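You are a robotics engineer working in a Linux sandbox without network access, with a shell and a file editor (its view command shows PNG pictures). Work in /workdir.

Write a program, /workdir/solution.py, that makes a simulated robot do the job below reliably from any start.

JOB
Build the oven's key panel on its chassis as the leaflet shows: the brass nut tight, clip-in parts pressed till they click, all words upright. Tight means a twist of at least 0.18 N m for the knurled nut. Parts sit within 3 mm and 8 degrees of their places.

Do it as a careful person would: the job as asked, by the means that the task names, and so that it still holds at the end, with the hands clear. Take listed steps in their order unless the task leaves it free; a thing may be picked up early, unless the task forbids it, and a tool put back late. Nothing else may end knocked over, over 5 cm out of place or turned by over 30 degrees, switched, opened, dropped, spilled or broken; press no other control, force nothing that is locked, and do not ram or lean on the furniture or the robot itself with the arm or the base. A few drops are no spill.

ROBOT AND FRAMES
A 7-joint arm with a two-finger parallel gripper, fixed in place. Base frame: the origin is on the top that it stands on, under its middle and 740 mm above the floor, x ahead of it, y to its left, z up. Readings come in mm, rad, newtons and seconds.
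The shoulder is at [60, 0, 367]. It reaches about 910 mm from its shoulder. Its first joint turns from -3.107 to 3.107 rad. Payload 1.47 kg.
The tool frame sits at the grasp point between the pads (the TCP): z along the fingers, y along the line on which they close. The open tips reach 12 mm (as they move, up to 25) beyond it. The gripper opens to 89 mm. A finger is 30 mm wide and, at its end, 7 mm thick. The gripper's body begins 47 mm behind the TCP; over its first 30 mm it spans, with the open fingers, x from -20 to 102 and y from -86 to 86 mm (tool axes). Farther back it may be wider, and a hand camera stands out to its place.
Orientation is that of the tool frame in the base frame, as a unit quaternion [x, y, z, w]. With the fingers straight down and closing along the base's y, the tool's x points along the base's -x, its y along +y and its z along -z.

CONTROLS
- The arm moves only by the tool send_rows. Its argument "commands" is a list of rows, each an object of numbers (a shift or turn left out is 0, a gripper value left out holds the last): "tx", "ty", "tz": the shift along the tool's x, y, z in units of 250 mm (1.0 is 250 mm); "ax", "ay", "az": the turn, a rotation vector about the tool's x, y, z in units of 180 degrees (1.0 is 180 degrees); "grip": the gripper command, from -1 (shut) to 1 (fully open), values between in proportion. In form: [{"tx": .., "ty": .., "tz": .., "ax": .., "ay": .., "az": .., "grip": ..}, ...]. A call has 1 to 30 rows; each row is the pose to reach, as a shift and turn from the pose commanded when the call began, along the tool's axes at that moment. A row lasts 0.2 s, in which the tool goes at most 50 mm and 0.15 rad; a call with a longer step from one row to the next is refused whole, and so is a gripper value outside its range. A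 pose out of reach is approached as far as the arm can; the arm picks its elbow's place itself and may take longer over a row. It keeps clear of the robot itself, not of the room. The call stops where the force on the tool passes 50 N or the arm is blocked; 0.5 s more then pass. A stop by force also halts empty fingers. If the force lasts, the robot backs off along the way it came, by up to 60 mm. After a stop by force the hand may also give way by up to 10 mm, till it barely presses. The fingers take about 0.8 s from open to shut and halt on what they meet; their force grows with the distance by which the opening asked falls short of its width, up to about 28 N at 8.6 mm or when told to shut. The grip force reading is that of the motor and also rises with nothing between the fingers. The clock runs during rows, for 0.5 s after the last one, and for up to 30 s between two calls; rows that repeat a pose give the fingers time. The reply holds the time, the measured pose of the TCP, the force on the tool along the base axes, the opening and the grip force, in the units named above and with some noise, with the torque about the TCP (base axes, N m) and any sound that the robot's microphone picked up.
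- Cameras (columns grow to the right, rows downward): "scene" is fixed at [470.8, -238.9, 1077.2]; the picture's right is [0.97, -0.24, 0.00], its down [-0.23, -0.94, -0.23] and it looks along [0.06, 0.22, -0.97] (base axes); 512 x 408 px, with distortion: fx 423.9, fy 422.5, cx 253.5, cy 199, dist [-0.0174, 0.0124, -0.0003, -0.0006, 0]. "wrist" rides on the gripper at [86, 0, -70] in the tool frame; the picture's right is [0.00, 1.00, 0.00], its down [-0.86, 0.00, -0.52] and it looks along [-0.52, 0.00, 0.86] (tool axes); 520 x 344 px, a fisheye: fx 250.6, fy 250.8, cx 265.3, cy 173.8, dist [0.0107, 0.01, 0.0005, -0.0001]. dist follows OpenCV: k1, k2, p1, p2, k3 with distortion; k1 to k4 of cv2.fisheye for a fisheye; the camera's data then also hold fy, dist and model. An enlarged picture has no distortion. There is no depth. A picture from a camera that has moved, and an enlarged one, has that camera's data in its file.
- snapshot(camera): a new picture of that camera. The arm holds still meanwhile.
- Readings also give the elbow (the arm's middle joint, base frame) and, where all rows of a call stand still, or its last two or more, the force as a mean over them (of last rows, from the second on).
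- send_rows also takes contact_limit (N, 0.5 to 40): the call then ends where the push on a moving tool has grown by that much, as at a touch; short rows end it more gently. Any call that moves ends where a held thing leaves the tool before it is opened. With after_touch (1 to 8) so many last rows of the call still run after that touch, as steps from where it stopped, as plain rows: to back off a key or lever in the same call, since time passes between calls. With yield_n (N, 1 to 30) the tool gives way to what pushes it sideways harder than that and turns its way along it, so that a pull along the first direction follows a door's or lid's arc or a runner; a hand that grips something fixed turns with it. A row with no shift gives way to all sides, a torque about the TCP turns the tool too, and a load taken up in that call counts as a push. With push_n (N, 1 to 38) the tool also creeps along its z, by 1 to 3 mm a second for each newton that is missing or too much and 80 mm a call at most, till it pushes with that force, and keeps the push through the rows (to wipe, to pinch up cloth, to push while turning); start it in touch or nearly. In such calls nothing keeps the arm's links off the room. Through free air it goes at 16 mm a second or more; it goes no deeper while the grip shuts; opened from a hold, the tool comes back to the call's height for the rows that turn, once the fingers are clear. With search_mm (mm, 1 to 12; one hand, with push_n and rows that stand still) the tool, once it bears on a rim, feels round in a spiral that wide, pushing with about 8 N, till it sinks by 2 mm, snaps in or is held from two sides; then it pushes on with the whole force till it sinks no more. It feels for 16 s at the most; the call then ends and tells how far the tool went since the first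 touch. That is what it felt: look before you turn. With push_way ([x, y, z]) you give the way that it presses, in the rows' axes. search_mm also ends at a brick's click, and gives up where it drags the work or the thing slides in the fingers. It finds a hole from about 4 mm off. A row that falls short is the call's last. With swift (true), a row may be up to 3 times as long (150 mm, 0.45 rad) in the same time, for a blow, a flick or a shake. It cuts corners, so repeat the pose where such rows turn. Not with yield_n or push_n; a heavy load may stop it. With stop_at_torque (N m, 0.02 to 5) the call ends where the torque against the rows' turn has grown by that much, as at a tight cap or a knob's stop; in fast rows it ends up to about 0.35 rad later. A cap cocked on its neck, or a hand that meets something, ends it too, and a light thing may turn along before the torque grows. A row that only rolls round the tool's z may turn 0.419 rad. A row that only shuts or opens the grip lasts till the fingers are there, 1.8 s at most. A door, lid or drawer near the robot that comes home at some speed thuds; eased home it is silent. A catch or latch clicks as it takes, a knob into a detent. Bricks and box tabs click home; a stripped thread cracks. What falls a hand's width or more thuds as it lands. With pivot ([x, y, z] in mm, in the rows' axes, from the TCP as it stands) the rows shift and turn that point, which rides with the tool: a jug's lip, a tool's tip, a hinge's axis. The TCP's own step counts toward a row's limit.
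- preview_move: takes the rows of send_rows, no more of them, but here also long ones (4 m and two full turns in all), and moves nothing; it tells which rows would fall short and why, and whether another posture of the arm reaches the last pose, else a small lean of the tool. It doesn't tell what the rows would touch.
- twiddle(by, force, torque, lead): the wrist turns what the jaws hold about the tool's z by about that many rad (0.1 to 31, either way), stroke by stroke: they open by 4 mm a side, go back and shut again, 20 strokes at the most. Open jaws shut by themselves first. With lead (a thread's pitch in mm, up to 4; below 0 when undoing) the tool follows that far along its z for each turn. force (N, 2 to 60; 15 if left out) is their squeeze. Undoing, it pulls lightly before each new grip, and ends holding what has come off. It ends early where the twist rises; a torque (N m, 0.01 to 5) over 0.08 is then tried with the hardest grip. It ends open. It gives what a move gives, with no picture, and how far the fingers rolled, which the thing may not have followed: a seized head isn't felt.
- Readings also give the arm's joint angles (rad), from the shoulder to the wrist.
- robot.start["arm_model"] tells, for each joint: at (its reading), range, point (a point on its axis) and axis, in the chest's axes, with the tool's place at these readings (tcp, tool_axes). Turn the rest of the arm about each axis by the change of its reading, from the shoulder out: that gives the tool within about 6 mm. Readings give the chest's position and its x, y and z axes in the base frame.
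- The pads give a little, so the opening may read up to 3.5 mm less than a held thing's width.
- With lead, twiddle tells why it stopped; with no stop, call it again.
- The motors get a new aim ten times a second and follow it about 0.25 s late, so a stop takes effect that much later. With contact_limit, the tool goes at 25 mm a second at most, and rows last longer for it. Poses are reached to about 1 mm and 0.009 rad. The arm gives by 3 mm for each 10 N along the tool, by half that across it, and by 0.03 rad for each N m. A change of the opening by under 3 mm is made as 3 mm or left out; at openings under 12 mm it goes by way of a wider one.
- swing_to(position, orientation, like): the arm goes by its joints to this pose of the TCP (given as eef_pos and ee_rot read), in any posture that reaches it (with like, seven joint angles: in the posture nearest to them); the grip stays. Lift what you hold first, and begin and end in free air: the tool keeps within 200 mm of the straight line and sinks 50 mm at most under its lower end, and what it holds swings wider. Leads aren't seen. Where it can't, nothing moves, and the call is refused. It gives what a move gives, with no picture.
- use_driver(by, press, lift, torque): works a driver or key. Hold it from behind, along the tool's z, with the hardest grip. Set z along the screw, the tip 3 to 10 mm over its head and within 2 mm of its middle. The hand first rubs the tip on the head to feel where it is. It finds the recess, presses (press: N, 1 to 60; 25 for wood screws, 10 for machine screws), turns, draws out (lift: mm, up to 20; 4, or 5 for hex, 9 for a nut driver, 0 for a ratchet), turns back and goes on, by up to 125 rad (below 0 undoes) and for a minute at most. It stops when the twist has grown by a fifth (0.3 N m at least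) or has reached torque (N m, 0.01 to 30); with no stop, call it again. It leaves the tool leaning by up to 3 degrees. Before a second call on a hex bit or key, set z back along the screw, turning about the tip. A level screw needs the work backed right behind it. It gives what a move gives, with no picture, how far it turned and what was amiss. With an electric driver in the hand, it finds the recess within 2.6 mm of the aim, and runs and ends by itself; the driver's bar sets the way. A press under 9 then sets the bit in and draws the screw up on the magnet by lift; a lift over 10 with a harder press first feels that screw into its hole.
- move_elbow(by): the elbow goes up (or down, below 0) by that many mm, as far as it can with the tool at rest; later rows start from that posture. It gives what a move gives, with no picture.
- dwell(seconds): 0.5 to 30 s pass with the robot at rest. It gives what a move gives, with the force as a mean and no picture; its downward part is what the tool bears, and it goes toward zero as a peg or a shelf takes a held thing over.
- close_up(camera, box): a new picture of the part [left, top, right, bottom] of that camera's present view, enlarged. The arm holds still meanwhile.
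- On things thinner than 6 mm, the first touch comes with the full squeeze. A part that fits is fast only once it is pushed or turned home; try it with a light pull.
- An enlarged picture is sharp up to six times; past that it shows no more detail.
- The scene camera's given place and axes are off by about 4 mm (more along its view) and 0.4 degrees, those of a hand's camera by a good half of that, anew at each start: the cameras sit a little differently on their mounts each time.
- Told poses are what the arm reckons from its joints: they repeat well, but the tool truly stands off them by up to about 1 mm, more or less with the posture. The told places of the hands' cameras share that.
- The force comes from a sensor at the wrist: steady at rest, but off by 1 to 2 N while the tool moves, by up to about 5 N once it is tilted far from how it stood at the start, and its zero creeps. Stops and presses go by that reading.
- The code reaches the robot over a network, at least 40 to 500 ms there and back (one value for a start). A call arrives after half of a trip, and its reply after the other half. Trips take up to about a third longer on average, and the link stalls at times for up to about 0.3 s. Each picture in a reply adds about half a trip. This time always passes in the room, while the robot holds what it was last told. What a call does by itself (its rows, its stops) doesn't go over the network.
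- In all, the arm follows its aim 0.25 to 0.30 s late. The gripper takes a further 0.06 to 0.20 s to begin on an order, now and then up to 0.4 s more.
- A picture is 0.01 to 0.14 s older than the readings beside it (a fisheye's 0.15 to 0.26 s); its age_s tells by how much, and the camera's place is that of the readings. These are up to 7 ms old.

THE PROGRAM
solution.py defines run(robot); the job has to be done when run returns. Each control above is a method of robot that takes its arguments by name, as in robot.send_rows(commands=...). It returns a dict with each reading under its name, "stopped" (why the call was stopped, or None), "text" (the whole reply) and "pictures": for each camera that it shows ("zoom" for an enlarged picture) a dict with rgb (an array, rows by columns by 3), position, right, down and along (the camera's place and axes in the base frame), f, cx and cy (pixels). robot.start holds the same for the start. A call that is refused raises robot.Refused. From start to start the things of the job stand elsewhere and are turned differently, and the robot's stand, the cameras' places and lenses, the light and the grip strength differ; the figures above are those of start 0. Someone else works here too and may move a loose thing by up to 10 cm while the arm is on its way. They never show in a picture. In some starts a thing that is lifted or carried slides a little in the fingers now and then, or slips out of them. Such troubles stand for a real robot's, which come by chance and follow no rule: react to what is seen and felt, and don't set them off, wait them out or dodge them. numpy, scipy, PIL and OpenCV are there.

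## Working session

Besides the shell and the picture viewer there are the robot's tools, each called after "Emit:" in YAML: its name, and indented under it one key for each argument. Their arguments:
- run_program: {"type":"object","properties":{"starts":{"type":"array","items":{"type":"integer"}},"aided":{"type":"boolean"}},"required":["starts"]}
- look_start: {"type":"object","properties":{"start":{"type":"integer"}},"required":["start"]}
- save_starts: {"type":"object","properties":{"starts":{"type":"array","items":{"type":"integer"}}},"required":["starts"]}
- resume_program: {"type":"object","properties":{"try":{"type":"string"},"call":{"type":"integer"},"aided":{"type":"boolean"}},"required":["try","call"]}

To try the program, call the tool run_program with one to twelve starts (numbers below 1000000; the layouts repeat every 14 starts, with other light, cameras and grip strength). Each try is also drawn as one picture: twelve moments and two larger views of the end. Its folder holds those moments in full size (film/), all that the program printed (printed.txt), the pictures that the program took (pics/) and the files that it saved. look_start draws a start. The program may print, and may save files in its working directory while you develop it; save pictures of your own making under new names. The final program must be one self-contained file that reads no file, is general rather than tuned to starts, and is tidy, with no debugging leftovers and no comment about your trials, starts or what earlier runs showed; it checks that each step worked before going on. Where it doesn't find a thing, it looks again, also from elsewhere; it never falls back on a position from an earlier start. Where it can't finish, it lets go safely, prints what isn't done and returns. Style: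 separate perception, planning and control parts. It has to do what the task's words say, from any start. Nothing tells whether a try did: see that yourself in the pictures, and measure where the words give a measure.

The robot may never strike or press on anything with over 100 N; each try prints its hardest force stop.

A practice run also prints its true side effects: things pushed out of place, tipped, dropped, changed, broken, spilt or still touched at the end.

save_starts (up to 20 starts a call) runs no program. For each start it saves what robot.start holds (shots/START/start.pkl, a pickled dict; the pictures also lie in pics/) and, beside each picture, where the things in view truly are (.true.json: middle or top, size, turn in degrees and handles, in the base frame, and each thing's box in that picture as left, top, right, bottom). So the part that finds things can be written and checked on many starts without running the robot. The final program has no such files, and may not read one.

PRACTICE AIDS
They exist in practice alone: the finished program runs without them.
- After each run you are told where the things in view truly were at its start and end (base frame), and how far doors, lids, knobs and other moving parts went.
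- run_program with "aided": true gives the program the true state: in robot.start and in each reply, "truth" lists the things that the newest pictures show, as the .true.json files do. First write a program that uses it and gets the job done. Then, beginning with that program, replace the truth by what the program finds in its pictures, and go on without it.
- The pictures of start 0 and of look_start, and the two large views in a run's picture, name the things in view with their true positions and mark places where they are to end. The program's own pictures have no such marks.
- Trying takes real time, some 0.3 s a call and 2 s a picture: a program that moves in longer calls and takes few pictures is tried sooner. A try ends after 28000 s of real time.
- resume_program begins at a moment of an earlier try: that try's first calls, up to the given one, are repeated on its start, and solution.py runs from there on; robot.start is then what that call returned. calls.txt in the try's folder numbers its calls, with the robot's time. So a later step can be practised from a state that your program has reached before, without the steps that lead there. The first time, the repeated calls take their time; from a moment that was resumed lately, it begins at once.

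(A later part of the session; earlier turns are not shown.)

View /workdir/runs/025_start87/film.png

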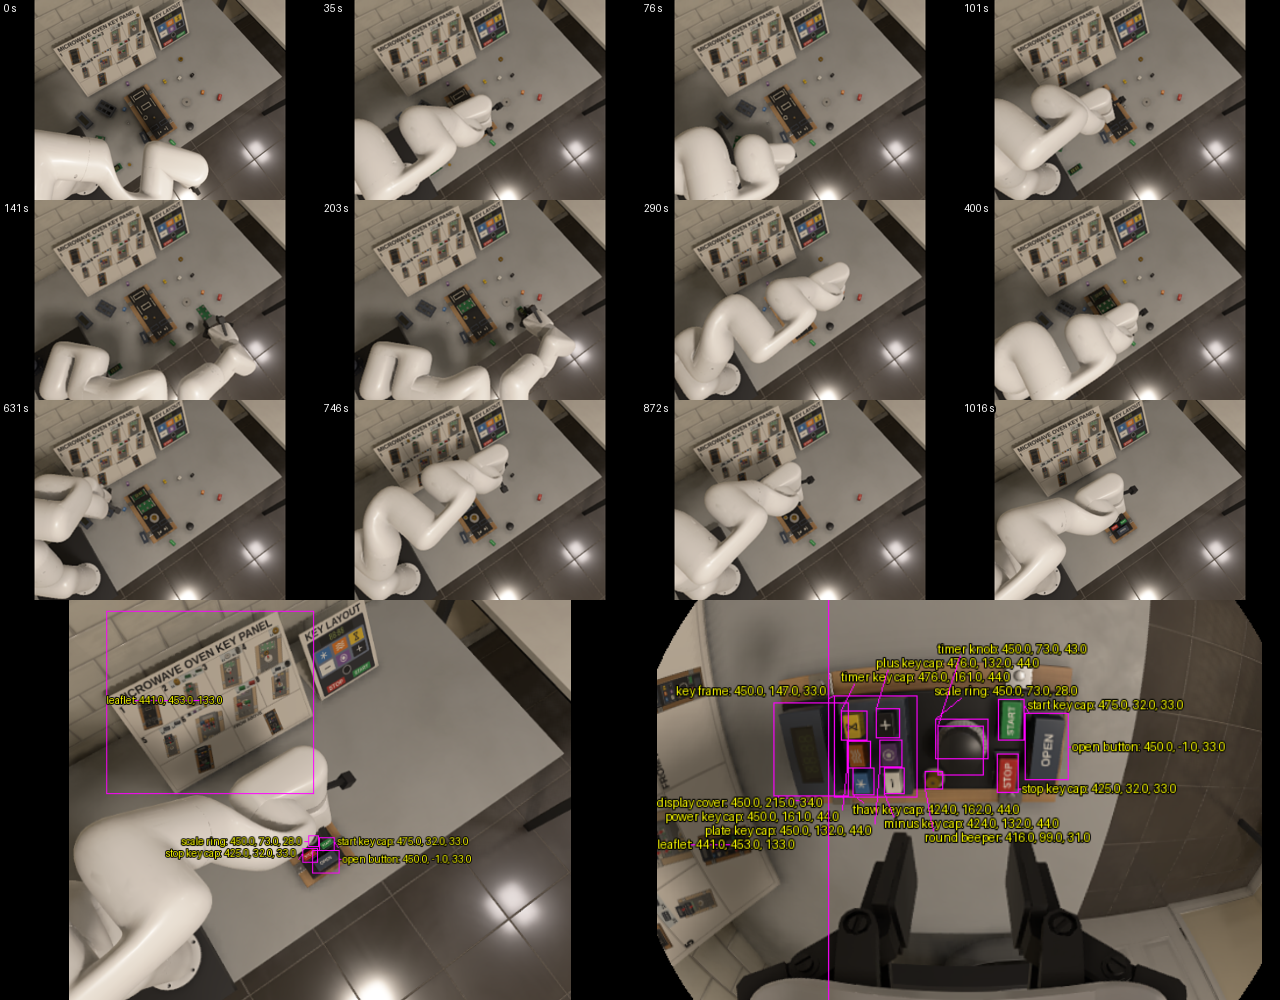

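```bash
cd /workdir && cat src/00_head.py src/10_geometry.py
```

```text
"""Builds the microwave oven key panel on its chassis, in the order of the leaflet.

Lengths are in mm, angles in rad unless a name says otherwise, poses are 4x4 matrices.
The file has five parts: geometry, product data, perception, planning and control.
"""
import itertools
import re
from dataclasses import dataclass, field
from functools import cached_property, lru_cache

import cv2
import numpy as np
from scipy import ndimage, sparse
from scipy.spatial.transform import Rotation


# =============================================================================
# Geometry
# =============================================================================

UP = np.array([0.0, 0.0, 1.0])


def unit(v):
    v = np.asarray(v, float)
    return v / np.maximum(np.linalg.norm(v, axis=-1, keepdims=True), 1e-12)


def wrap(angle, period=2 * np.pi):
    return (angle + period / 2) % period - period / 2


def pose(position=(0, 0, 0), turn=(0, 0, 0)):
    """Pose from a position and a rotation vector."""
    T = np.eye(4)
    T[:3, :3] = cv2.Rodrigues(np.array(turn, float))[0]
    T[:3, 3] = position
    return T


def flat_pose(x, y, z=0.0, yaw=0.0):
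    return pose((x, y, z), (0, 0, yaw))


def inverse(T):
    out = np.eye(4)
    out[:3, :3] = T[:3, :3].T
    out[:3, 3] = -T[:3, :3].T @ T[:3, 3]
    return out


def apply(T, points):
    return np.asarray(points, float) @ T[:3, :3].T + T[:3, 3]


def shifted(T, by):
    out = T.copy()
    out[:3, 3] += by
    return out


def turn_of(T):
    return Rotation.from_matrix(T[:3, :3]).as_rotvec()


def yaw_of(T):
    return np.arctan2(T[1, 0], T[0, 0])


def heading(yaw):
    return np.array([np.cos(yaw), np.sin(yaw), 0.0])


def turn_between(a, b):
    """The least turn that takes one direction to another."""
    axis = np.cross(a, b)
    sine = np.linalg.norm(axis)
    return pose(turn=unit(axis if sine > 1e-9 else (1, 0, 0)) * np.arctan2(sine, np.dot(a, b)))


def angle_between(A, B):
    return np.linalg.norm(turn_of(inverse(A) @ B))


def stands(place):
    """Whether a part at this pose stands upright on the table."""
    return place[2, 2] > 0.999 and place[2, 3] < 0.5


def box_corners(low, high):
    return np.array(list(itertools.product(*zip(low, high))))


def tool_pose(position, yaw, pitch=0.0, roll=0.0):
    """Fingers down with the camera side towards yaw; a positive pitch swings the tips that way."""
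    return flat_pose(*position, yaw) @ pose(turn=(np.pi + roll, 0, 0)) @ pose(turn=(0, pitch, 0))


class Shape:
    """A thing as the camera sees it: short pieces of its edges, round walls, and solids that hide them."""

    def __init__(self):
        self.pieces, self.walls, self.blocks, self.posts = [], [], [], []

    def edge(self, a, b, face1, face2, bevel=0.0, weight=1.0, tone=0, step=4.0):
        """A straight convex edge between two faces; tone is +1 for a light thing on a dark ground."""
        a, b = np.array(a, float), np.array(b, float)
        length = np.linalg.norm(b - a)
        count = max(1, int(round(length / step)))
        for share in (np.arange(count) + 0.5) / count:
            middle = (a + b) / 2 + (b - a) * (share - 0.5) * (1 - min(2.0 / length, 0.4))
            self.pieces.append(np.r_[middle, (b - a) / length, face1, face2, 0.4 * length / count, bevel, weight, tone])
        return self

    def rim(self, size, z, up, at=(0, 0), inward=False, **look):
        """The four edges of a rectangle at height z; up is +1 on a top face, -1 on a bottom face."""
        half, centre = np.array(size) / 2, np.r_[at, z]
        for axis, side in itertools.product((0, 1), (-1, 1)):
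            out, along = np.eye(3)[axis] * side, np.eye(3)[1 - axis] * half[1 - axis]
            middle = centre + out * half[axis]
            self.edge(middle - along, middle + along, UP * up, -out if inward else out, **look)
        return self

    def block(self, size, z0, z1, at=(0, 0)):
        half = np.array(size) / 2
        self.blocks.append(np.r_[np.array(at) - half, z0, np.array(at) + half, z1])
        return self

    def post(self, radius, z0, z1, at=(0, 0)):
        self.posts.append(np.r_[at, radius, z0, z1])
        return self

    def box(self, size, z0, z1, at=(0, 0), solid=True, **look):
        self.rim(size, z1, 1, at, **look).rim(size, z0, -1, at, **look)
        if z1 - z0 > 3.5:
            for sx, sy in itertools.product((-1, 1), (-1, 1)):
                corner = np.array(at) + np.array(size) * (sx, sy) / 2
                self.edge(np.r_[corner, z0], np.r_[corner, z1], (sx, 0, 0), (0, sy, 0), **look)
        return self.block(size, z0, z1, at) if solid else self

    def collar(self, outer, inner, z0, z1, at=(0, 0), **look):
        """A rectangular wall round an opening."""
        self.box(outer, z0, z1, at, solid=False, **look)
        self.rim(inner, z1, 1, at, True, **look).rim(inner, z0, -1, at, True, **look)
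        for axis, side in itertools.product((0, 1), (-1, 1)):
            size, shift = list(outer), np.zeros(2)
            size[axis] = (outer[axis] - inner[axis]) / 2
            shift[axis] = side * (outer[axis] + inner[axis]) / 4
            self.block(size, z0, z1, np.array(at) + shift)
        return self

    def circle(self, radius, z, face1, face2, at=(0, 0), bevel=0.0, weight=1.0, tone=0, count=24):
        """A round edge between two faces whose normals are given as (outward, upward)."""
        for angle in np.arange(count) * 2 * np.pi / count:
            out = heading(angle)
            faces = [unit(out * face[0] + UP * face[1]) for face in (face1, face2)]
            self.pieces.append(np.r_[np.r_[at, z] + out * radius, np.cross(UP, out), faces[0], faces[1],
                                     min(2.4 / count, 0.1) * radius, bevel, weight, tone])
        return self

    def turned(self, profile, at=(0, 0), **look):
        """A turned body; its profile of (radius, z) runs from the underside over the outside to the top."""
        profile = np.array(profile, float)
        steps = np.diff(profile, axis=0)
        faces = unit(np.c_[steps[:, 1], -steps[:, 0]])
        for (radius, z), face1, face2 in zip(profile[1:-1], faces[:-1], faces[1:]):
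            if face1[0] * face2[1] - face1[1] * face2[0] > 0.05:
                self.circle(radius, z, face1, face2, at, **look)
        for (r0, z0), (r1, z1) in zip(profile[:-1], profile[1:]):
            if abs(r1 - r0) < 1e-6 and z1 - z0 > 2:
                self.post(r0, z0, z1, at)
                self.walls.append(np.r_[at, r0, z0, z1, look.get("weight", 1.0), look.get("tone", 0)])
        return self

    def add(self, other, at):
        """Take in another shape, shifted to a place."""
        x, y, z = at
        self.pieces += [np.r_[piece[:3] + at, piece[3:]] for piece in other.pieces]
        self.walls += [wall + (x, y, 0, z, z, 0, 0) for wall in other.walls]
        self.blocks += [block + (x, y, z, x, y, z) for block in other.blocks]
        self.posts += [post + (x, y, 0, z, z) for post in other.posts]
        return self

    @cached_property
    def boxes(self):
        """The lowest and the highest corner of the box round each solid."""
        round_posts = [(x - r, y - r, z0, x + r, y + r, z1) for x, y, r, z0, z1 in self.posts]
        return np.reshape(self.blocks + round_posts, (-1, 2, 3))

    @cached_property
    def bounds(self):
        return self.boxes[:, 0].min(0), self.boxes[:, 1].max(0)

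    def gap(self, points):
        """The distance of each point from the nearest solid; below zero inside one."""
        outside = [np.maximum(block[:3] - points, points - block[3:]) for block in self.blocks]
        outside += [np.c_[np.hypot(*(points[:, :2] - (x, y)).T) - radius,
                          np.maximum(z0 - points[:, 2], points[:, 2] - z1)]
                    for x, y, radius, z0, z1 in self.posts]
        gaps = [np.linalg.norm(np.maximum(out, 0), axis=1) + np.minimum(out.max(1), 0) for out in outside]
        return np.min(gaps, axis=0)

    def skin(self, step):
        """Points all over the faces of the blocks."""
        points = []
        for block in self.blocks:
            lines = [np.linspace(low, high, int((high - low) / step) + 2) for low, high in zip(block[:3], block[3:])]
            filled = np.stack(np.meshgrid(*lines), -1).reshape(-1, 3)
            points.append(filled[((filled == block[:3]) | (filled == block[3:])).any(1)])
        return np.concatenate(points)

    def hides(self, points, eye, margin=-0.15):
        """Which points a solid, grown by margin, hides from the eye."""
        ray = eye - points
        ray = np.where(np.abs(ray) < 1e-9, 1e-9, ray)

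        def crosses(blocks):
            t0 = (blocks[None, :, :3] - margin - points[:, None]) / ray[:, None]
            t1 = (blocks[None, :, 3:] + margin - points[:, None]) / ray[:, None]
            enter, leave = np.minimum(t0, t1).max(2), np.maximum(t0, t1).min(2)
            return ((enter < leave) & (leave > 0) & (enter < 1)).any(1)

        hidden = np.zeros(len(points), bool)
        if not (self.blocks or self.posts) or not crosses(np.concatenate(self.bounds)[None]).any():
            return hidden
        if self.blocks:
            hidden |= crosses(np.array(self.blocks))
        for x, y, radius, z0, z1 in self.posts:
            t0, t1 = (z0 - margin - points[:, 2]) / ray[:, 2], (z1 + margin - points[:, 2]) / ray[:, 2]
            first, last = np.maximum(np.minimum(t0, t1), 0), np.minimum(np.maximum(t0, t1), 1)
            offset = points[:, :2] - (x, y)
            nearest = np.clip(-(offset * ray[:, :2]).sum(1) / (ray[:, :2] ** 2).sum(1), first, last)
            passes = np.linalg.norm(offset + ray[:, :2] * nearest[:, None], axis=1)
            hidden |= (first < last) & (passes < radius + margin)
        return hidden

    def seen_from(self, eye, cull=True):
        """The edge pieces as seen from the eye (in the shape's frame); hidden ones get no weight or are left out."""
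        rows = list(self.pieces)
        for x, y, radius, z0, z1, weight, tone in self.walls:
            towards = np.arctan2(eye[1] - y, eye[0] - x)
            spread = np.arccos(min(radius / max(np.hypot(eye[0] - x, eye[1] - y), 1e-6), 1.0))
            count = max(1, int(round((z1 - z0) / 3)))
            for side, k in itertools.product((-1, 1), range(count)):
                out = heading(towards + side * spread)
                along = np.cross(UP, out)
                rows.append(np.r_[np.r_[x, y, z0 + (z1 - z0) * (k + 0.5) / count] + out * radius, UP, unit(out + along),
                                  unit(out - along), 0.4 * (z1 - z0) / count, 0.0, weight * (spread > 0.9), tone])
        rows = np.array(rows)
        points, tangent, face1, face2 = (rows[:, k:k + 3] for k in (0, 3, 6, 9))
        half, bevel, weight, tone = rows[:, 12:].T
        view = unit(eye - points)
        facing = np.c_[(face1 * view).sum(1), (face2 * view).sum(1)]
        outline = facing.min(1) < 0.0
        out = unit(np.cross(tangent, view))
        out *= np.where(((face1 + face2) * out).sum(1) < 0, -1.0, 1.0)[:, None]
        weight = weight * np.where(outline, 1.0, np.where(facing.min(1) < 0.15, 0.5, 0.3))
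        weight = weight * (facing.max(1) > 0.15) * (np.abs((tangent * view).sum(1)) < 0.93)
        weight = weight * ~self.hides(points, eye)
        points = points + bevel[:, None] * (np.where(outline[:, None], out, unit(face1 + face2)) - face1 - face2)
        edges = Edges(points, tangent * half[:, None], out, weight, tone * outline, outline)
        return edges.pick(weight > 0) if cull else edges


@dataclass
class Edges:
    points: np.ndarray
    span: np.ndarray
    out: np.ndarray
    weight: np.ndarray
    tone: np.ndarray
    outline: np.ndarray

    def pick(self, which):
        return Edges(*(values[which] for values in vars(self).values()))
```

```bash
cd /workdir && cat src/20_product.py src/30_view.py
```

```text
# =============================================================================
# Product data: the parts, the chassis and the leaflet's steps
# =============================================================================
# A part's frame has its origin in the middle of its underside and x the way its words read.
# The chassis' frame has its origin in the middle of the plate's top and y towards the display.

PLATE_HEIGHT, WOOD_SIZE = 24.0, (139.5, 278.5)
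THREAD_PITCH, NUT_TORQUE = 1.0, 0.25    # mm, and N m with a margin over the 0.18 asked for
DISPLAY_Y, KEYS_Y, WELLS_Y, OPEN_Y = 101.7, 33.67, -81.34, -114.37
BEEPER_AT, SHAFT_AT = (-34.0, -14.36), (0.0, -40.35)
KEY_PITCH = (26.0, 14.5)
UP_FACE = (0, 1)
KEY_PLACES = [(i * KEY_PITCH[0], j * KEY_PITCH[1]) for j in (1, -1) for i in (-1, 0, 1)]


@dataclass(eq=False)
class Body:
    """What parts of one build have in common."""
    size: tuple
    shape: Shape
    entry: float         # how far above home it can first meet something
    guided: float        # how far above home it is safely within its guides
    tips: float          # height of the finger tips over its underside while it is fitted
    round: bool = False
    deck: float = None   # height of the face that has its outline, if that is not its top
    head: tuple = None   # length and width of a block on that face, which the jaws may take instead
    prod: tuple = None   # height and heading of the shut finger tips where they press on it
    coiled: bool = False
    either_end: bool = False    # it is the same upside down
    hollow: float = None        # depth of its hollow underside, whose floor has a bore

    def __post_init__(self):
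        self.deck, self.head = self.deck or self.size[2], self.head or self.size[:2]
        self.prod = self.prod or (self.size[2], -np.pi / 2)
        self.centre = UP * self.size[2] / 2
        self.flip = self.rolled((np.pi, 0, 0))
        self.solid = Shape().post(self.size[0] / 2, 0, self.size[2]) if self.round else self.shape

    def outline(self, grow=0.0, z=0.0, step=3.0):
        """Points round the body's footprint."""
        a, b = self.size[0] / 2 + grow, self.size[1] / 2 + grow
        if self.round:
            angles = np.linspace(0, 2 * np.pi, int(2 * np.pi * a / step) + 4, endpoint=False)
            return np.c_[a * np.cos(angles), a * np.sin(angles), 0 * angles + z]
        xs, ys = np.linspace(-a, a, int(2 * a / step) + 2), np.linspace(-b, b, int(2 * b / step) + 2)
        return np.array([(x, y, z) for x in xs for y in (-b, b)] + [(x, y, z) for x in (-a, a) for y in ys[1:-1]])

    def corners(self, grow=0.0):
        a, b = self.size[0] / 2 + grow, self.size[1] / 2 + grow
        return box_corners((-a, -b, 0), (a, b, self.size[2]))

    def skin(self):
        """Points over the body's sides and underside."""
        rings = [self.outline(-inset, 0.0, 7.0) for inset in np.arange(0, self.size[1] / 2, 7.0)]
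        return np.concatenate(rings + [self.outline(0.0, z, 7.0) for z in (self.size[2] / 2, self.size[2])])

    def rolled(self, turn):
        """A turn about the body's centre."""
        return pose(self.centre, turn) @ pose(-self.centre)

    def tidied(self, place):
        """Of the poses that look alike, the one that is most upright and, if the body is round, has its y level."""
        if self.either_end and place[2, 2] < 0:
            place = place @ self.flip
        return place @ flat_pose(0, 0, 0, np.arctan2(place[2, 1], place[2, 0])) if self.round else place

    def on_ground(self, turn):
        """The pose of the body, turned so, that touches the table with its centre over the origin."""
        place = pose(turn=turn_of(turn)) @ pose(-self.centre)
        return shifted(place, -apply(place, self.corners())[:, 2].min() * UP)

    def on_face(self, place):
        """The pose in which the body lies on the table on the face that looks down the most."""
        place = self.tidied(place)
        face = np.argmax(np.abs(place[2, :3]))
        lying = self.on_ground(turn_between(np.sign(place[2, face]) * place[:3, face], UP) @ place)
        return shifted(lying, apply(place, self.centre) * (1, 1, 0))


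@dataclass(eq=False)
class Part:
    name: str
    body: Body
    colour: tuple              # red, green and blue, with the table's grey as one
    seat: tuple                # its origin on the chassis when it is home
    mark: np.ndarray = None    # what is printed on its top
    worded: bool = False
    joint: str = "clip"        # or "thread", or "rest" for a part that only lies on its place
    turn: float = 0.0          # heading of the hand on the chassis while a round part is fitted


MARK_SCALE = 4    # pixels of a mark to the mm


def stroke_mark(size, strokes, width, light=True):
    """A printed sign, drawn from strokes; rows run with y."""
    fine = 8 * MARK_SCALE
    image = np.zeros((size[1] * fine, size[0] * fine), np.uint8)
    lines = [np.round((np.array(stroke) + np.array(size) / 2) * fine).astype(np.int32) for stroke in strokes]
    cv2.polylines(image, lines, False, 255, int(width * fine))
    return cv2.resize(image, None, fx=1 / 8, fy=1 / 8, interpolation=cv2.INTER_AREA) * np.float32(1 if light else -1)


def hole_mark(diameter):
    return stroke_mark((int(diameter) + 6,) * 2, [[(0, -0.05), (0, 0.05)]], diameter, light=False)


LETTERS = {
    "S": [[(1, .8), (.75, 1), (.25, 1), (0, .78), (.2, .56), (.8, .44), (1, .22), (.75, 0), (.25, 0), (0, .2)]],
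    "T": [[(0, 1), (1, 1)], [(.5, 1), (.5, 0)]],
    "O": [[(0, .3), (0, .7), (.28, 1), (.72, 1), (1, .7), (1, .3), (.72, 0), (.28, 0), (0, .3)]],
    "P": [[(0, 0), (0, 1), (.75, 1), (1, .8), (1, .6), (.75, .4), (0, .4)]],
    "A": [[(0, 0), (.5, 1), (1, 0)], [(.15, .3), (.85, .3)]],
    "R": [[(0, 0), (0, 1), (.7, 1), (.92, .82), (.92, .62), (.7, .45), (0, .45)], [(.55, .45), (1, 0)]],
    "E": [[(1, 0), (0, 0), (0, 1), (1, 1)], [(0, .5), (.9, .5)]],
    "N": [[(0, 0), (0, 1), (1, 0), (1, 1)]],
}


def word_mark(word, spans, height):
    width = 0.19 * height
    strokes = [(left + width / 2, (width - height) / 2) + np.array(stroke) * (right - left - width, height - width)
               for letter, (left, right) in zip(word, spans) for stroke in LETTERS[letter]]
    return stroke_mark((int(spans[-1][1]) * 2 + 2, 10), strokes, width)


def cap_marks():
    """The signs on the six small caps, in the order of the key card."""
    around, along = np.linspace(0, 2 * np.pi, 25), np.linspace(-5.7, 5.7, 25)
    circle = np.c_[np.cos(around), np.sin(around)]
    signs = [([[4.2 * circle[k], -4.2 * circle[k]] for k in (2, 6, 10)], True),
             ([np.c_[along, y - 0.7 * np.sin(along * 1.15)] for y in (-2.8, 0, 2.8)], True),
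             ([[(-2.7, 4.2), (2.7, 4.2), (-2.7, -4.2), (2.7, -4.2), (-2.7, 4.2)]], False),
             ([[(-3.5, 0), (3.5, 0)]], False),
             ([radius * circle for radius in (4.4, 1.8, 1.0, 0.3)], True),
             ([[(-3.5, 0), (3.5, 0)], [(0, -3.5), (0, 3.5)]], True)]
    return [stroke_mark((15, 10), strokes, 1.1, light) for strokes, light in signs]


def washer_shape(radius, bore, height, chamfer):
    shape = Shape().turned([(bore + 1, 0), (radius - chamfer, 0), (radius, chamfer), (radius, height - chamfer),
                            (radius - chamfer, height), (bore + 1, height), (bore, height - 1),
                            (bore, 1), (bore + 1, 0)])
    shape.posts.pop()
    return shape


def peg_shape(radius, height, foot, head, **look):
    return Shape().turned([(0, 0), (radius - foot, 0), (radius, foot), (radius, height - head),
                           (radius - head, height), (0, height)], **look)


def spring_shape():
    shape = Shape().turned([(0, 0), (5.4, 0), (5.4, 13.5), (0, 13.5)], count=16)
    return shape.circle(4.2, 13.5, UP_FACE, (-1, 0), count=16)


def key_shape(size):
    return Shape().box(size[:2], 0, size[2], bevel=0.5)


def display_board_shape():
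    shape = Shape().box((66, 28), 6.9, 8.5, bevel=0.3)
    return shape.box((49.5, 18.8), 8.5, 16.4, bevel=0.3).box((50, 18), 0, 6.9, bevel=0.3)


def switch_board_shape():
    shape = Shape().box((72, 47), 6.9, 8.5, bevel=0.3).box((40, 18), 0, 6.9, bevel=0.3)
    for at in KEY_PLACES:
        shape.rim((10, 10), 12.5, 1, at, bevel=0.4, step=5).block((10, 10), 8.5, 12.5, at)
    return shape


def frame_shape():
    shape = Shape().box((88, 58), 0, 18, bevel=0.5).rim((82, 52), 0, -1, inward=True)
    for at in KEY_PLACES:
        shape.rim((20.8, 14.8), 18, 1, at, inward=True, bevel=0.3, step=5)
    return shape


def cover_shape():
    shape = Shape().box((84, 44), 0, 20, bevel=0.4).rim((78, 38), 0, -1, inward=True)
    return shape.rim((56.5, 24.4), 20, 1, inward=True, weight=2.0)


def chassis_shape():
    shape = Shape().box((95, 264), -11, 0.4, bevel=1.0, step=9, weight=0.3).block(WOOD_SIZE, -PLATE_HEIGHT, -11)
    shape.collar((56.7, 24.7), (50.5, 18.5), 0.6, 5.8, (0, DISPLAY_Y), tone=1, bevel=0.75)
    shape.collar((46.7, 24.7), (40.5, 18.5), 0.6, 5.8, (0, KEYS_Y), tone=1, bevel=0.75)
    for side in (-1, 1):
        for x, y, length in ((37.2, DISPLAY_Y, 37.2), (39.2, KEYS_Y, 51.2), (23.2, OPEN_Y, 19.3)):
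            shape.box((3, length), 0.6, 5.8, (side * x, y), tone=1, bevel=1.06)
        for y in (-90, 90):
            shape.block((22, 25), -11, 2, (side * 58.6, y))
        shape.collar((38.65, 22.65), (32.5, 16.55), 0.6, 6.9, (side * 25, WELLS_Y), bevel=0.75)
        shape.turned([(0, 0.4), (3.05, 0.4), (3.05, 9.7), (1.85, 10.9), (0, 10.9)], (side * 12.5, OPEN_Y),
                     tone=1, count=12)
    shape.turned([(7.22, 0.6), (9.45, 0.6), (10.35, 1.5), (10.35, 4), (9.45, 4.9), (8.12, 4.9), (7.22, 4),
                  (7.22, 1.8), (8, 0.6)], BEEPER_AT, tone=1)
    shape.turned([(0, 0.4), (5, 0.4), (5, 18), (3.4, 19.6), (3, 19.6), (3, 27.2), (1.8, 28.4), (0, 28.4)], SHAFT_AT,
                 count=16, weight=0.5)
    return shape


def leaflet_shape():
    """A leaning sheet's frame has its origin in the middle of its foot and y up the sheet."""
    shape = Shape().rim((421, 298), 0, 1, (0, 149), step=12).block((421, 298), -100, 0, (0, 149))
    for x, y0 in ((-202, 8), (-101, 95), (1, 8), (103, 95), (204, 8)):
        shape.edge((x, y0, 0), (x, 270, 0), UP, (1, 0, 0), step=15, weight=0.5)
    return shape.rim((34, 67), 0, 1, (104, 46), step=6)


def card_shape():
    shape = Shape().rim((201, 201), 0, 1, (0, 100), step=12).block((201, 201), -100, 0, (0, 100))
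    return shape.rim((178, 160), 0, 1, (0, 88), step=10).rim((164, 76), 0, 1, (0, 99), step=10, weight=0.5)


CHASSIS = chassis_shape()
SHEET_LEAN = pose(turn=(np.radians(60), 0, 0))
# Each sheet's shape, and where it may stand: a middle in the chassis' frame, a distance and an angle.
SHEETS = [(leaflet_shape(), (0, 230), 110, 16), (card_shape(), (380, 230), 170, 50)]
ROBOT_STAND = (Shape().block((400, 346), 68, 102, (-59, 43)).block((320, 230), 0, 70, (-50, 10))
               .post(72, 100, 440, (60, 0)))


def leaflet_steps():
    """The parts in the order in which the leaflet has them fitted."""
    gold, green, slate = (1.05, 0.78, 0.24), (0.30, 0.68, 0.38), (0.46, 0.50, 0.58)
    beeper = Body((14, 14, 13), peg_shape(7, 13.3, 0.8, 0.6).circle(1.4, 13.3, UP_FACE, UP_FACE, count=8, weight=3),
                  5, 3.3, 6.5, round=True)
    switch_board = Body((72, 47, 12.5), switch_board_shape(), 6, 4.3, 2.5, deck=8.5, prod=(8.5, 0.0))
    display_board = Body((66, 28, 16.4), display_board_shape(), 6, 4.3, 2.5, deck=8.5, head=(49.5, 18.8))
    ring = Body((46, 46, 7.6), washer_shape(23.1, 5.35, 7.6, 0.85), 23, 1.5, 1.8, round=True)
    spring = Body((11, 11, 14), spring_shape(), 11, 1.5, 7, round=True, coiled=True, either_end=True)
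    nut = Body((25.5, 25.5, 9), washer_shape(12.65, 5.26, 9.2, 0.8), 16, 8.5, 2.0, round=True)
    frame = Body((88, 58, 18), frame_shape(), 12, 4.3, 6)
    cover = Body((84, 44, 20), cover_shape(), 14, 4.3, 9)
    cap = Body((20, 14, 16), key_shape((20, 14, 16)), 6, 4.9, 10)
    key = Body((32, 16, 17), key_shape((32, 16, 17)), 7, 5.4, 9.5)
    bar = Body((56, 26, 18), key_shape((56, 26, 18)), 14, 4.3, 9)
    knob = Body((36, 36, 21), peg_shape(18.1, 21.3, 0.8, 0.1).circle(14.4, 0, (0, -1), (-1, 0)),
                19, 6.3, 8, round=True, hollow=9.5)
    caps = {"blue": (0.38, 0.70, 1.08), "orange": (1.33, 0.74, 0.27), "yellow": (1.36, 1.16, 0.33),
            "white": (1.33, 1.33, 1.28), "purple": (0.78, 0.52, 0.93), "black": (0.27, 0.27, 0.27)}
    colon = stroke_mark((4, 14), [[(0, y - 0.1), (0, y + 0.1)] for y in (1.2, -4.45)], 2.0)
    start = word_mark("START", [(-12.5, -8), (-7.6, -3.1), (-3.2, 1.8), (2.6, 7.4), (7.8, 12.3)], 5.4)
    stop = word_mark("STOP", [(-12.4, -7), (-6.4, -1), (-0.7, 5.8), (6.7, 12)], 6.4)
    opens = word_mark("OPEN", [(-14.8, -7.4), (-6.1, -0.1), (1.1, 7.1), (8.3, 14.7)], 7.4)
    return [
        Part("beeper", beeper, gold, (*BEEPER_AT, 0), hole_mark(2.8)),
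        Part("switch board", switch_board, green, (0, KEYS_Y, 0)),
        Part("display board", display_board, green, (0, DISPLAY_Y, 0), colon, worded=True),
        Part("scale ring", ring, (1.3, 1.3, 1.3), (*SHAFT_AT, 0), joint="rest", turn=np.radians(-75)),
        Part("left spring", spring, (0.7, 0.7, 0.7), (-12.5, OPEN_Y, 0), joint="rest"),
        Part("right spring", spring, (0.7, 0.7, 0.7), (12.5, OPEN_Y, 0), joint="rest"),
        Part("knurled nut", nut, gold, (*SHAFT_AT, 7.6), joint="thread"),
        Part("key frame", frame, slate, (0, KEYS_Y, 0)),
        Part("display cover", cover, slate, (0, DISPLAY_Y, 0)),
        *[Part(f"{name} cap", cap, colour, (x, KEYS_Y + y, 12), mark)
          for (name, colour), (x, y), mark in zip(caps.items(), KEY_PLACES, cap_marks())],
        Part("START key", key, (0.36, 0.88, 0.45), (25, WELLS_Y, 0), start, worded=True),
        Part("STOP key", key, (1.12, 0.33, 0.30), (-25, WELLS_Y, 0), stop, worded=True),
        Part("OPEN key", bar, slate, (0, OPEN_Y, 0), opens, worded=True),
        Part("timer knob", knob, (0.3, 0.3, 0.3), (*SHAFT_AT, 8.7)),
    ]


# The hand, in the tool frame.

FULL_OPENING = 89.0
RELEASE = 4.5    # how much the jaws open to let a fitted part go


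def tip_reach(opening):
    """How far the finger tips stand beyond the TCP; the fingers swing on links as they shut."""
    return np.sqrt(55.0 ** 2 - (opening / 2 - 9.0) ** 2) - 30.0


def finger_shape(opening):
    shape, tip = Shape(), tip_reach(opening)
    for side, (width, thickness, back, front) in itertools.product((-1, 1), ((30, 7, 38, 0), (18, 13, 38, 10))):
        shape.block((width, thickness), tip - back, tip - front, (0, side * (opening + thickness) / 2))
    return shape


def palm_shape(opening):
    """The fingers' links, the gripper's body and the camera on its stalk."""
    shape, tip = Shape(), tip_reach(opening)
    for side, (thickness, back, front) in itertools.product((-1, 1), ((22, 50, 38), (35, 62, 50))):
        shape.block((34, thickness), tip - back, tip - front, (0, side * (opening + thickness) / 2))
    shape.block((34, 106 + 0.76 * opening), -95, tip - 62).block((40, 112), -77, -47).block((60, 116), -105, -77)
    shape.block((76, 116), -200, -105).block((38, 48), -138, -85, (-39, 0))
    return shape.block((40, 30), -98, -57, (90, 0)).block((50, 14), -130, -85, (55, 0))

# =============================================================================
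# Perception: pictures and the fitting of shapes to them
# =============================================================================

def grain_of(image, blur):
    """Where an image has edges and how they run: (cos, sin) of twice the normal's angle, spread by blur."""
    dx, dy = (cv2.Sobel(image, cv2.CV_32F, order, 1 - order, scale=0.125) for order in (1, 0))
    grain = np.dstack([(dx * dx - dy * dy).sum(2), 2 * (dx * dy).sum(2)])
    power = np.linalg.norm(grain, axis=2, keepdims=True)
    grain *= np.sqrt(power) / (power + 0.01) / (np.sqrt(power) + 0.25)
    return cv2.GaussianBlur(grain, (0, 0), blur) * max(1.0, 0.6 * blur)


class View:
    """A picture with its camera's pose in the base frame, and the fingers that are in it as (shape, pose) pairs."""

    def __init__(self, picture, correction=np.eye(4), hand=()):
        self.rgb = np.asarray(picture["rgb"], np.float32)
        self.told = np.eye(4)
        self.told[:3, :3] = Rotation.from_matrix(np.c_[picture["right"], picture["down"], picture["along"]]).as_matrix()
        self.told[:3, 3] = picture["position"]
        self.pose = self.told @ correction
        self.focal = np.array([picture["f"], picture.get("fy", picture["f"])], float)
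        self.centre = np.array([picture["cx"], picture["cy"]], float)
        self.model, self.dist = picture.get("model"), picture.get("dist")
        self.size = np.array(self.rgb.shape[1::-1])
        self.shade = np.sqrt(self.rgb + 12.0)
        self.hand, self.grain_cache = list(hand), {}

    def grain(self, blur):
        if blur not in self.grain_cache:
            self.grain_cache[blur] = grain_of(cv2.GaussianBlur(self.shade, (0, 0), 0.8), blur)
        return self.grain_cache[blur]

    def pixels(self, points):
        """Pixels of points given in the camera's frame."""
        xy, depth = points[..., :2], points[..., 2:]
        if self.model == "fisheye":
            radius = np.maximum(np.linalg.norm(xy, axis=-1, keepdims=True), 1e-9)
            angle = np.arctan2(radius, depth)
            xy = xy / radius * angle * (1 + sum(k * angle ** (2 * i + 2) for i, k in enumerate(self.dist)))
        else:
            xy = xy / np.maximum(depth, 1e-3)
            if self.model == "radial":
                square = np.minimum((xy ** 2).sum(-1, keepdims=True), 1.0)
                xy = xy * (1 + self.dist[0] * square + self.dist[1] * square ** 2)
        return xy * self.focal + self.centre

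    def project(self, points):
        return self.pixels(apply(inverse(self.pose), points))

    def pixels_per_mm(self, point):
        return self.focal[0] / max(apply(inverse(self.pose), point)[2], 1.0)

    def shows(self, pixels, border=4):
        return ((pixels > border) & (pixels < self.size - 1 - border)).all(-1)

    def sample(self, pixels, image=None):
        image = self.rgb if image is None else image
        grid = np.asarray(pixels, np.float32).reshape(-1, pixels.shape[-2], 2)
        values = cv2.remap(image, grid, None, cv2.INTER_LINEAR, borderMode=cv2.BORDER_REPLICATE)
        return values.reshape(pixels.shape[:-1] + image.shape[2:])

    def flat(self, plane, xs, ys, image=None):
        """The picture as it falls on the plane z = 0 of a pose, with a row for each y, and where it has pixels."""
        x, y = np.meshgrid(xs, ys)
        pixels = self.project(apply(plane, np.dstack([x, y, 0 * x])))
        return self.sample(pixels, image), self.shows(pixels, 1)

    def edge_pixels(self, edges, in_camera):
        """Middles, half spans and outward normals of edge pieces in the picture."""
        middle = self.pixels(apply(in_camera, edges.points))
        span = self.pixels(apply(in_camera, edges.points + edges.span)) - middle
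        normal = unit(span[:, ::-1] * (1, -1))
        outward = self.pixels(apply(in_camera, edges.points + 0.3 * edges.out)) - middle
        return middle, span, normal * np.where((normal * outward).sum(1) < 0, -1.0, 1.0)[:, None]


class Matches:
    """For each edge piece, the few steps in colour that the picture shows across it."""

    def __init__(self, view, edges, in_camera, reach):
        self.view, self.edges = view, edges
        self.middle, span, self.normal = view.edge_pixels(edges, in_camera)
        across = np.arange(-np.ceil(reach) - 3, np.ceil(reach) + 3.1, 0.5)
        grid = (self.middle[:, None, None] + np.linspace(-1, 1, 7)[None, :, None, None] * span[:, None, None]
                + across[None, None, :, None] * self.normal[:, None, None])
        slope = ndimage.gaussian_filter1d(view.sample(grid, view.shade).mean(1), 1.8, axis=1, order=1) * 2
        strength = np.linalg.norm(slope, axis=2)
        strength *= slope.sum(2) * edges.tone[:, None] <= 0
        before, here, after = strength[:, :-2], strength[:, 1:-1], strength[:, 2:]
        peak = (here > before) & (here >= after) & (np.abs(across[1:-1]) <= reach)
        place = across[1:-1] + 0.25 * (after - before) / np.maximum(2 * here - before - after, 1e-6)
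        best = np.argsort(-here * peak, axis=1)[:, :3]
        self.offset = np.take_along_axis(place, best, 1)
        self.strength = np.take_along_axis(here * peak, best, 1)

    def misses(self, in_camera, points=None):
        """How far each piece lies from where it was sought, along its normal, in pixels."""
        points = self.edges.points if points is None else points
        return ((self.view.pixels(apply(in_camera, points)) - self.middle) * self.normal).sum(1)
```

Emit:
look_start:
  start: 94

```text
time: 0.0
eef_pos: [436.1, 166.7, 332.3]
ee_rot: [-0.001, 1.0, 0.0, 0.0]
wrist_force: [0.0, 0.0, 0.0]
ft_torque: [0.0, 0.0, 0.0]
opening: 88.8
grasp_force: 0.0
joint angles: [1.236, -0.272, -0.757, 2.229, -0.206, 1.122, -2.555]
elbow: [79.9, -51.9, 658.9]
chest position: [-0.0, 0.0, 366.9]
chest axes: [[1.0, 0.0, 0.0], [0.0, 1.0, 0.0], [0.0, 0.0, 1.0]]
pictures: runs/026_start94/pics/000_scene.png, runs/026_start94/pics/000_wrist.png
```

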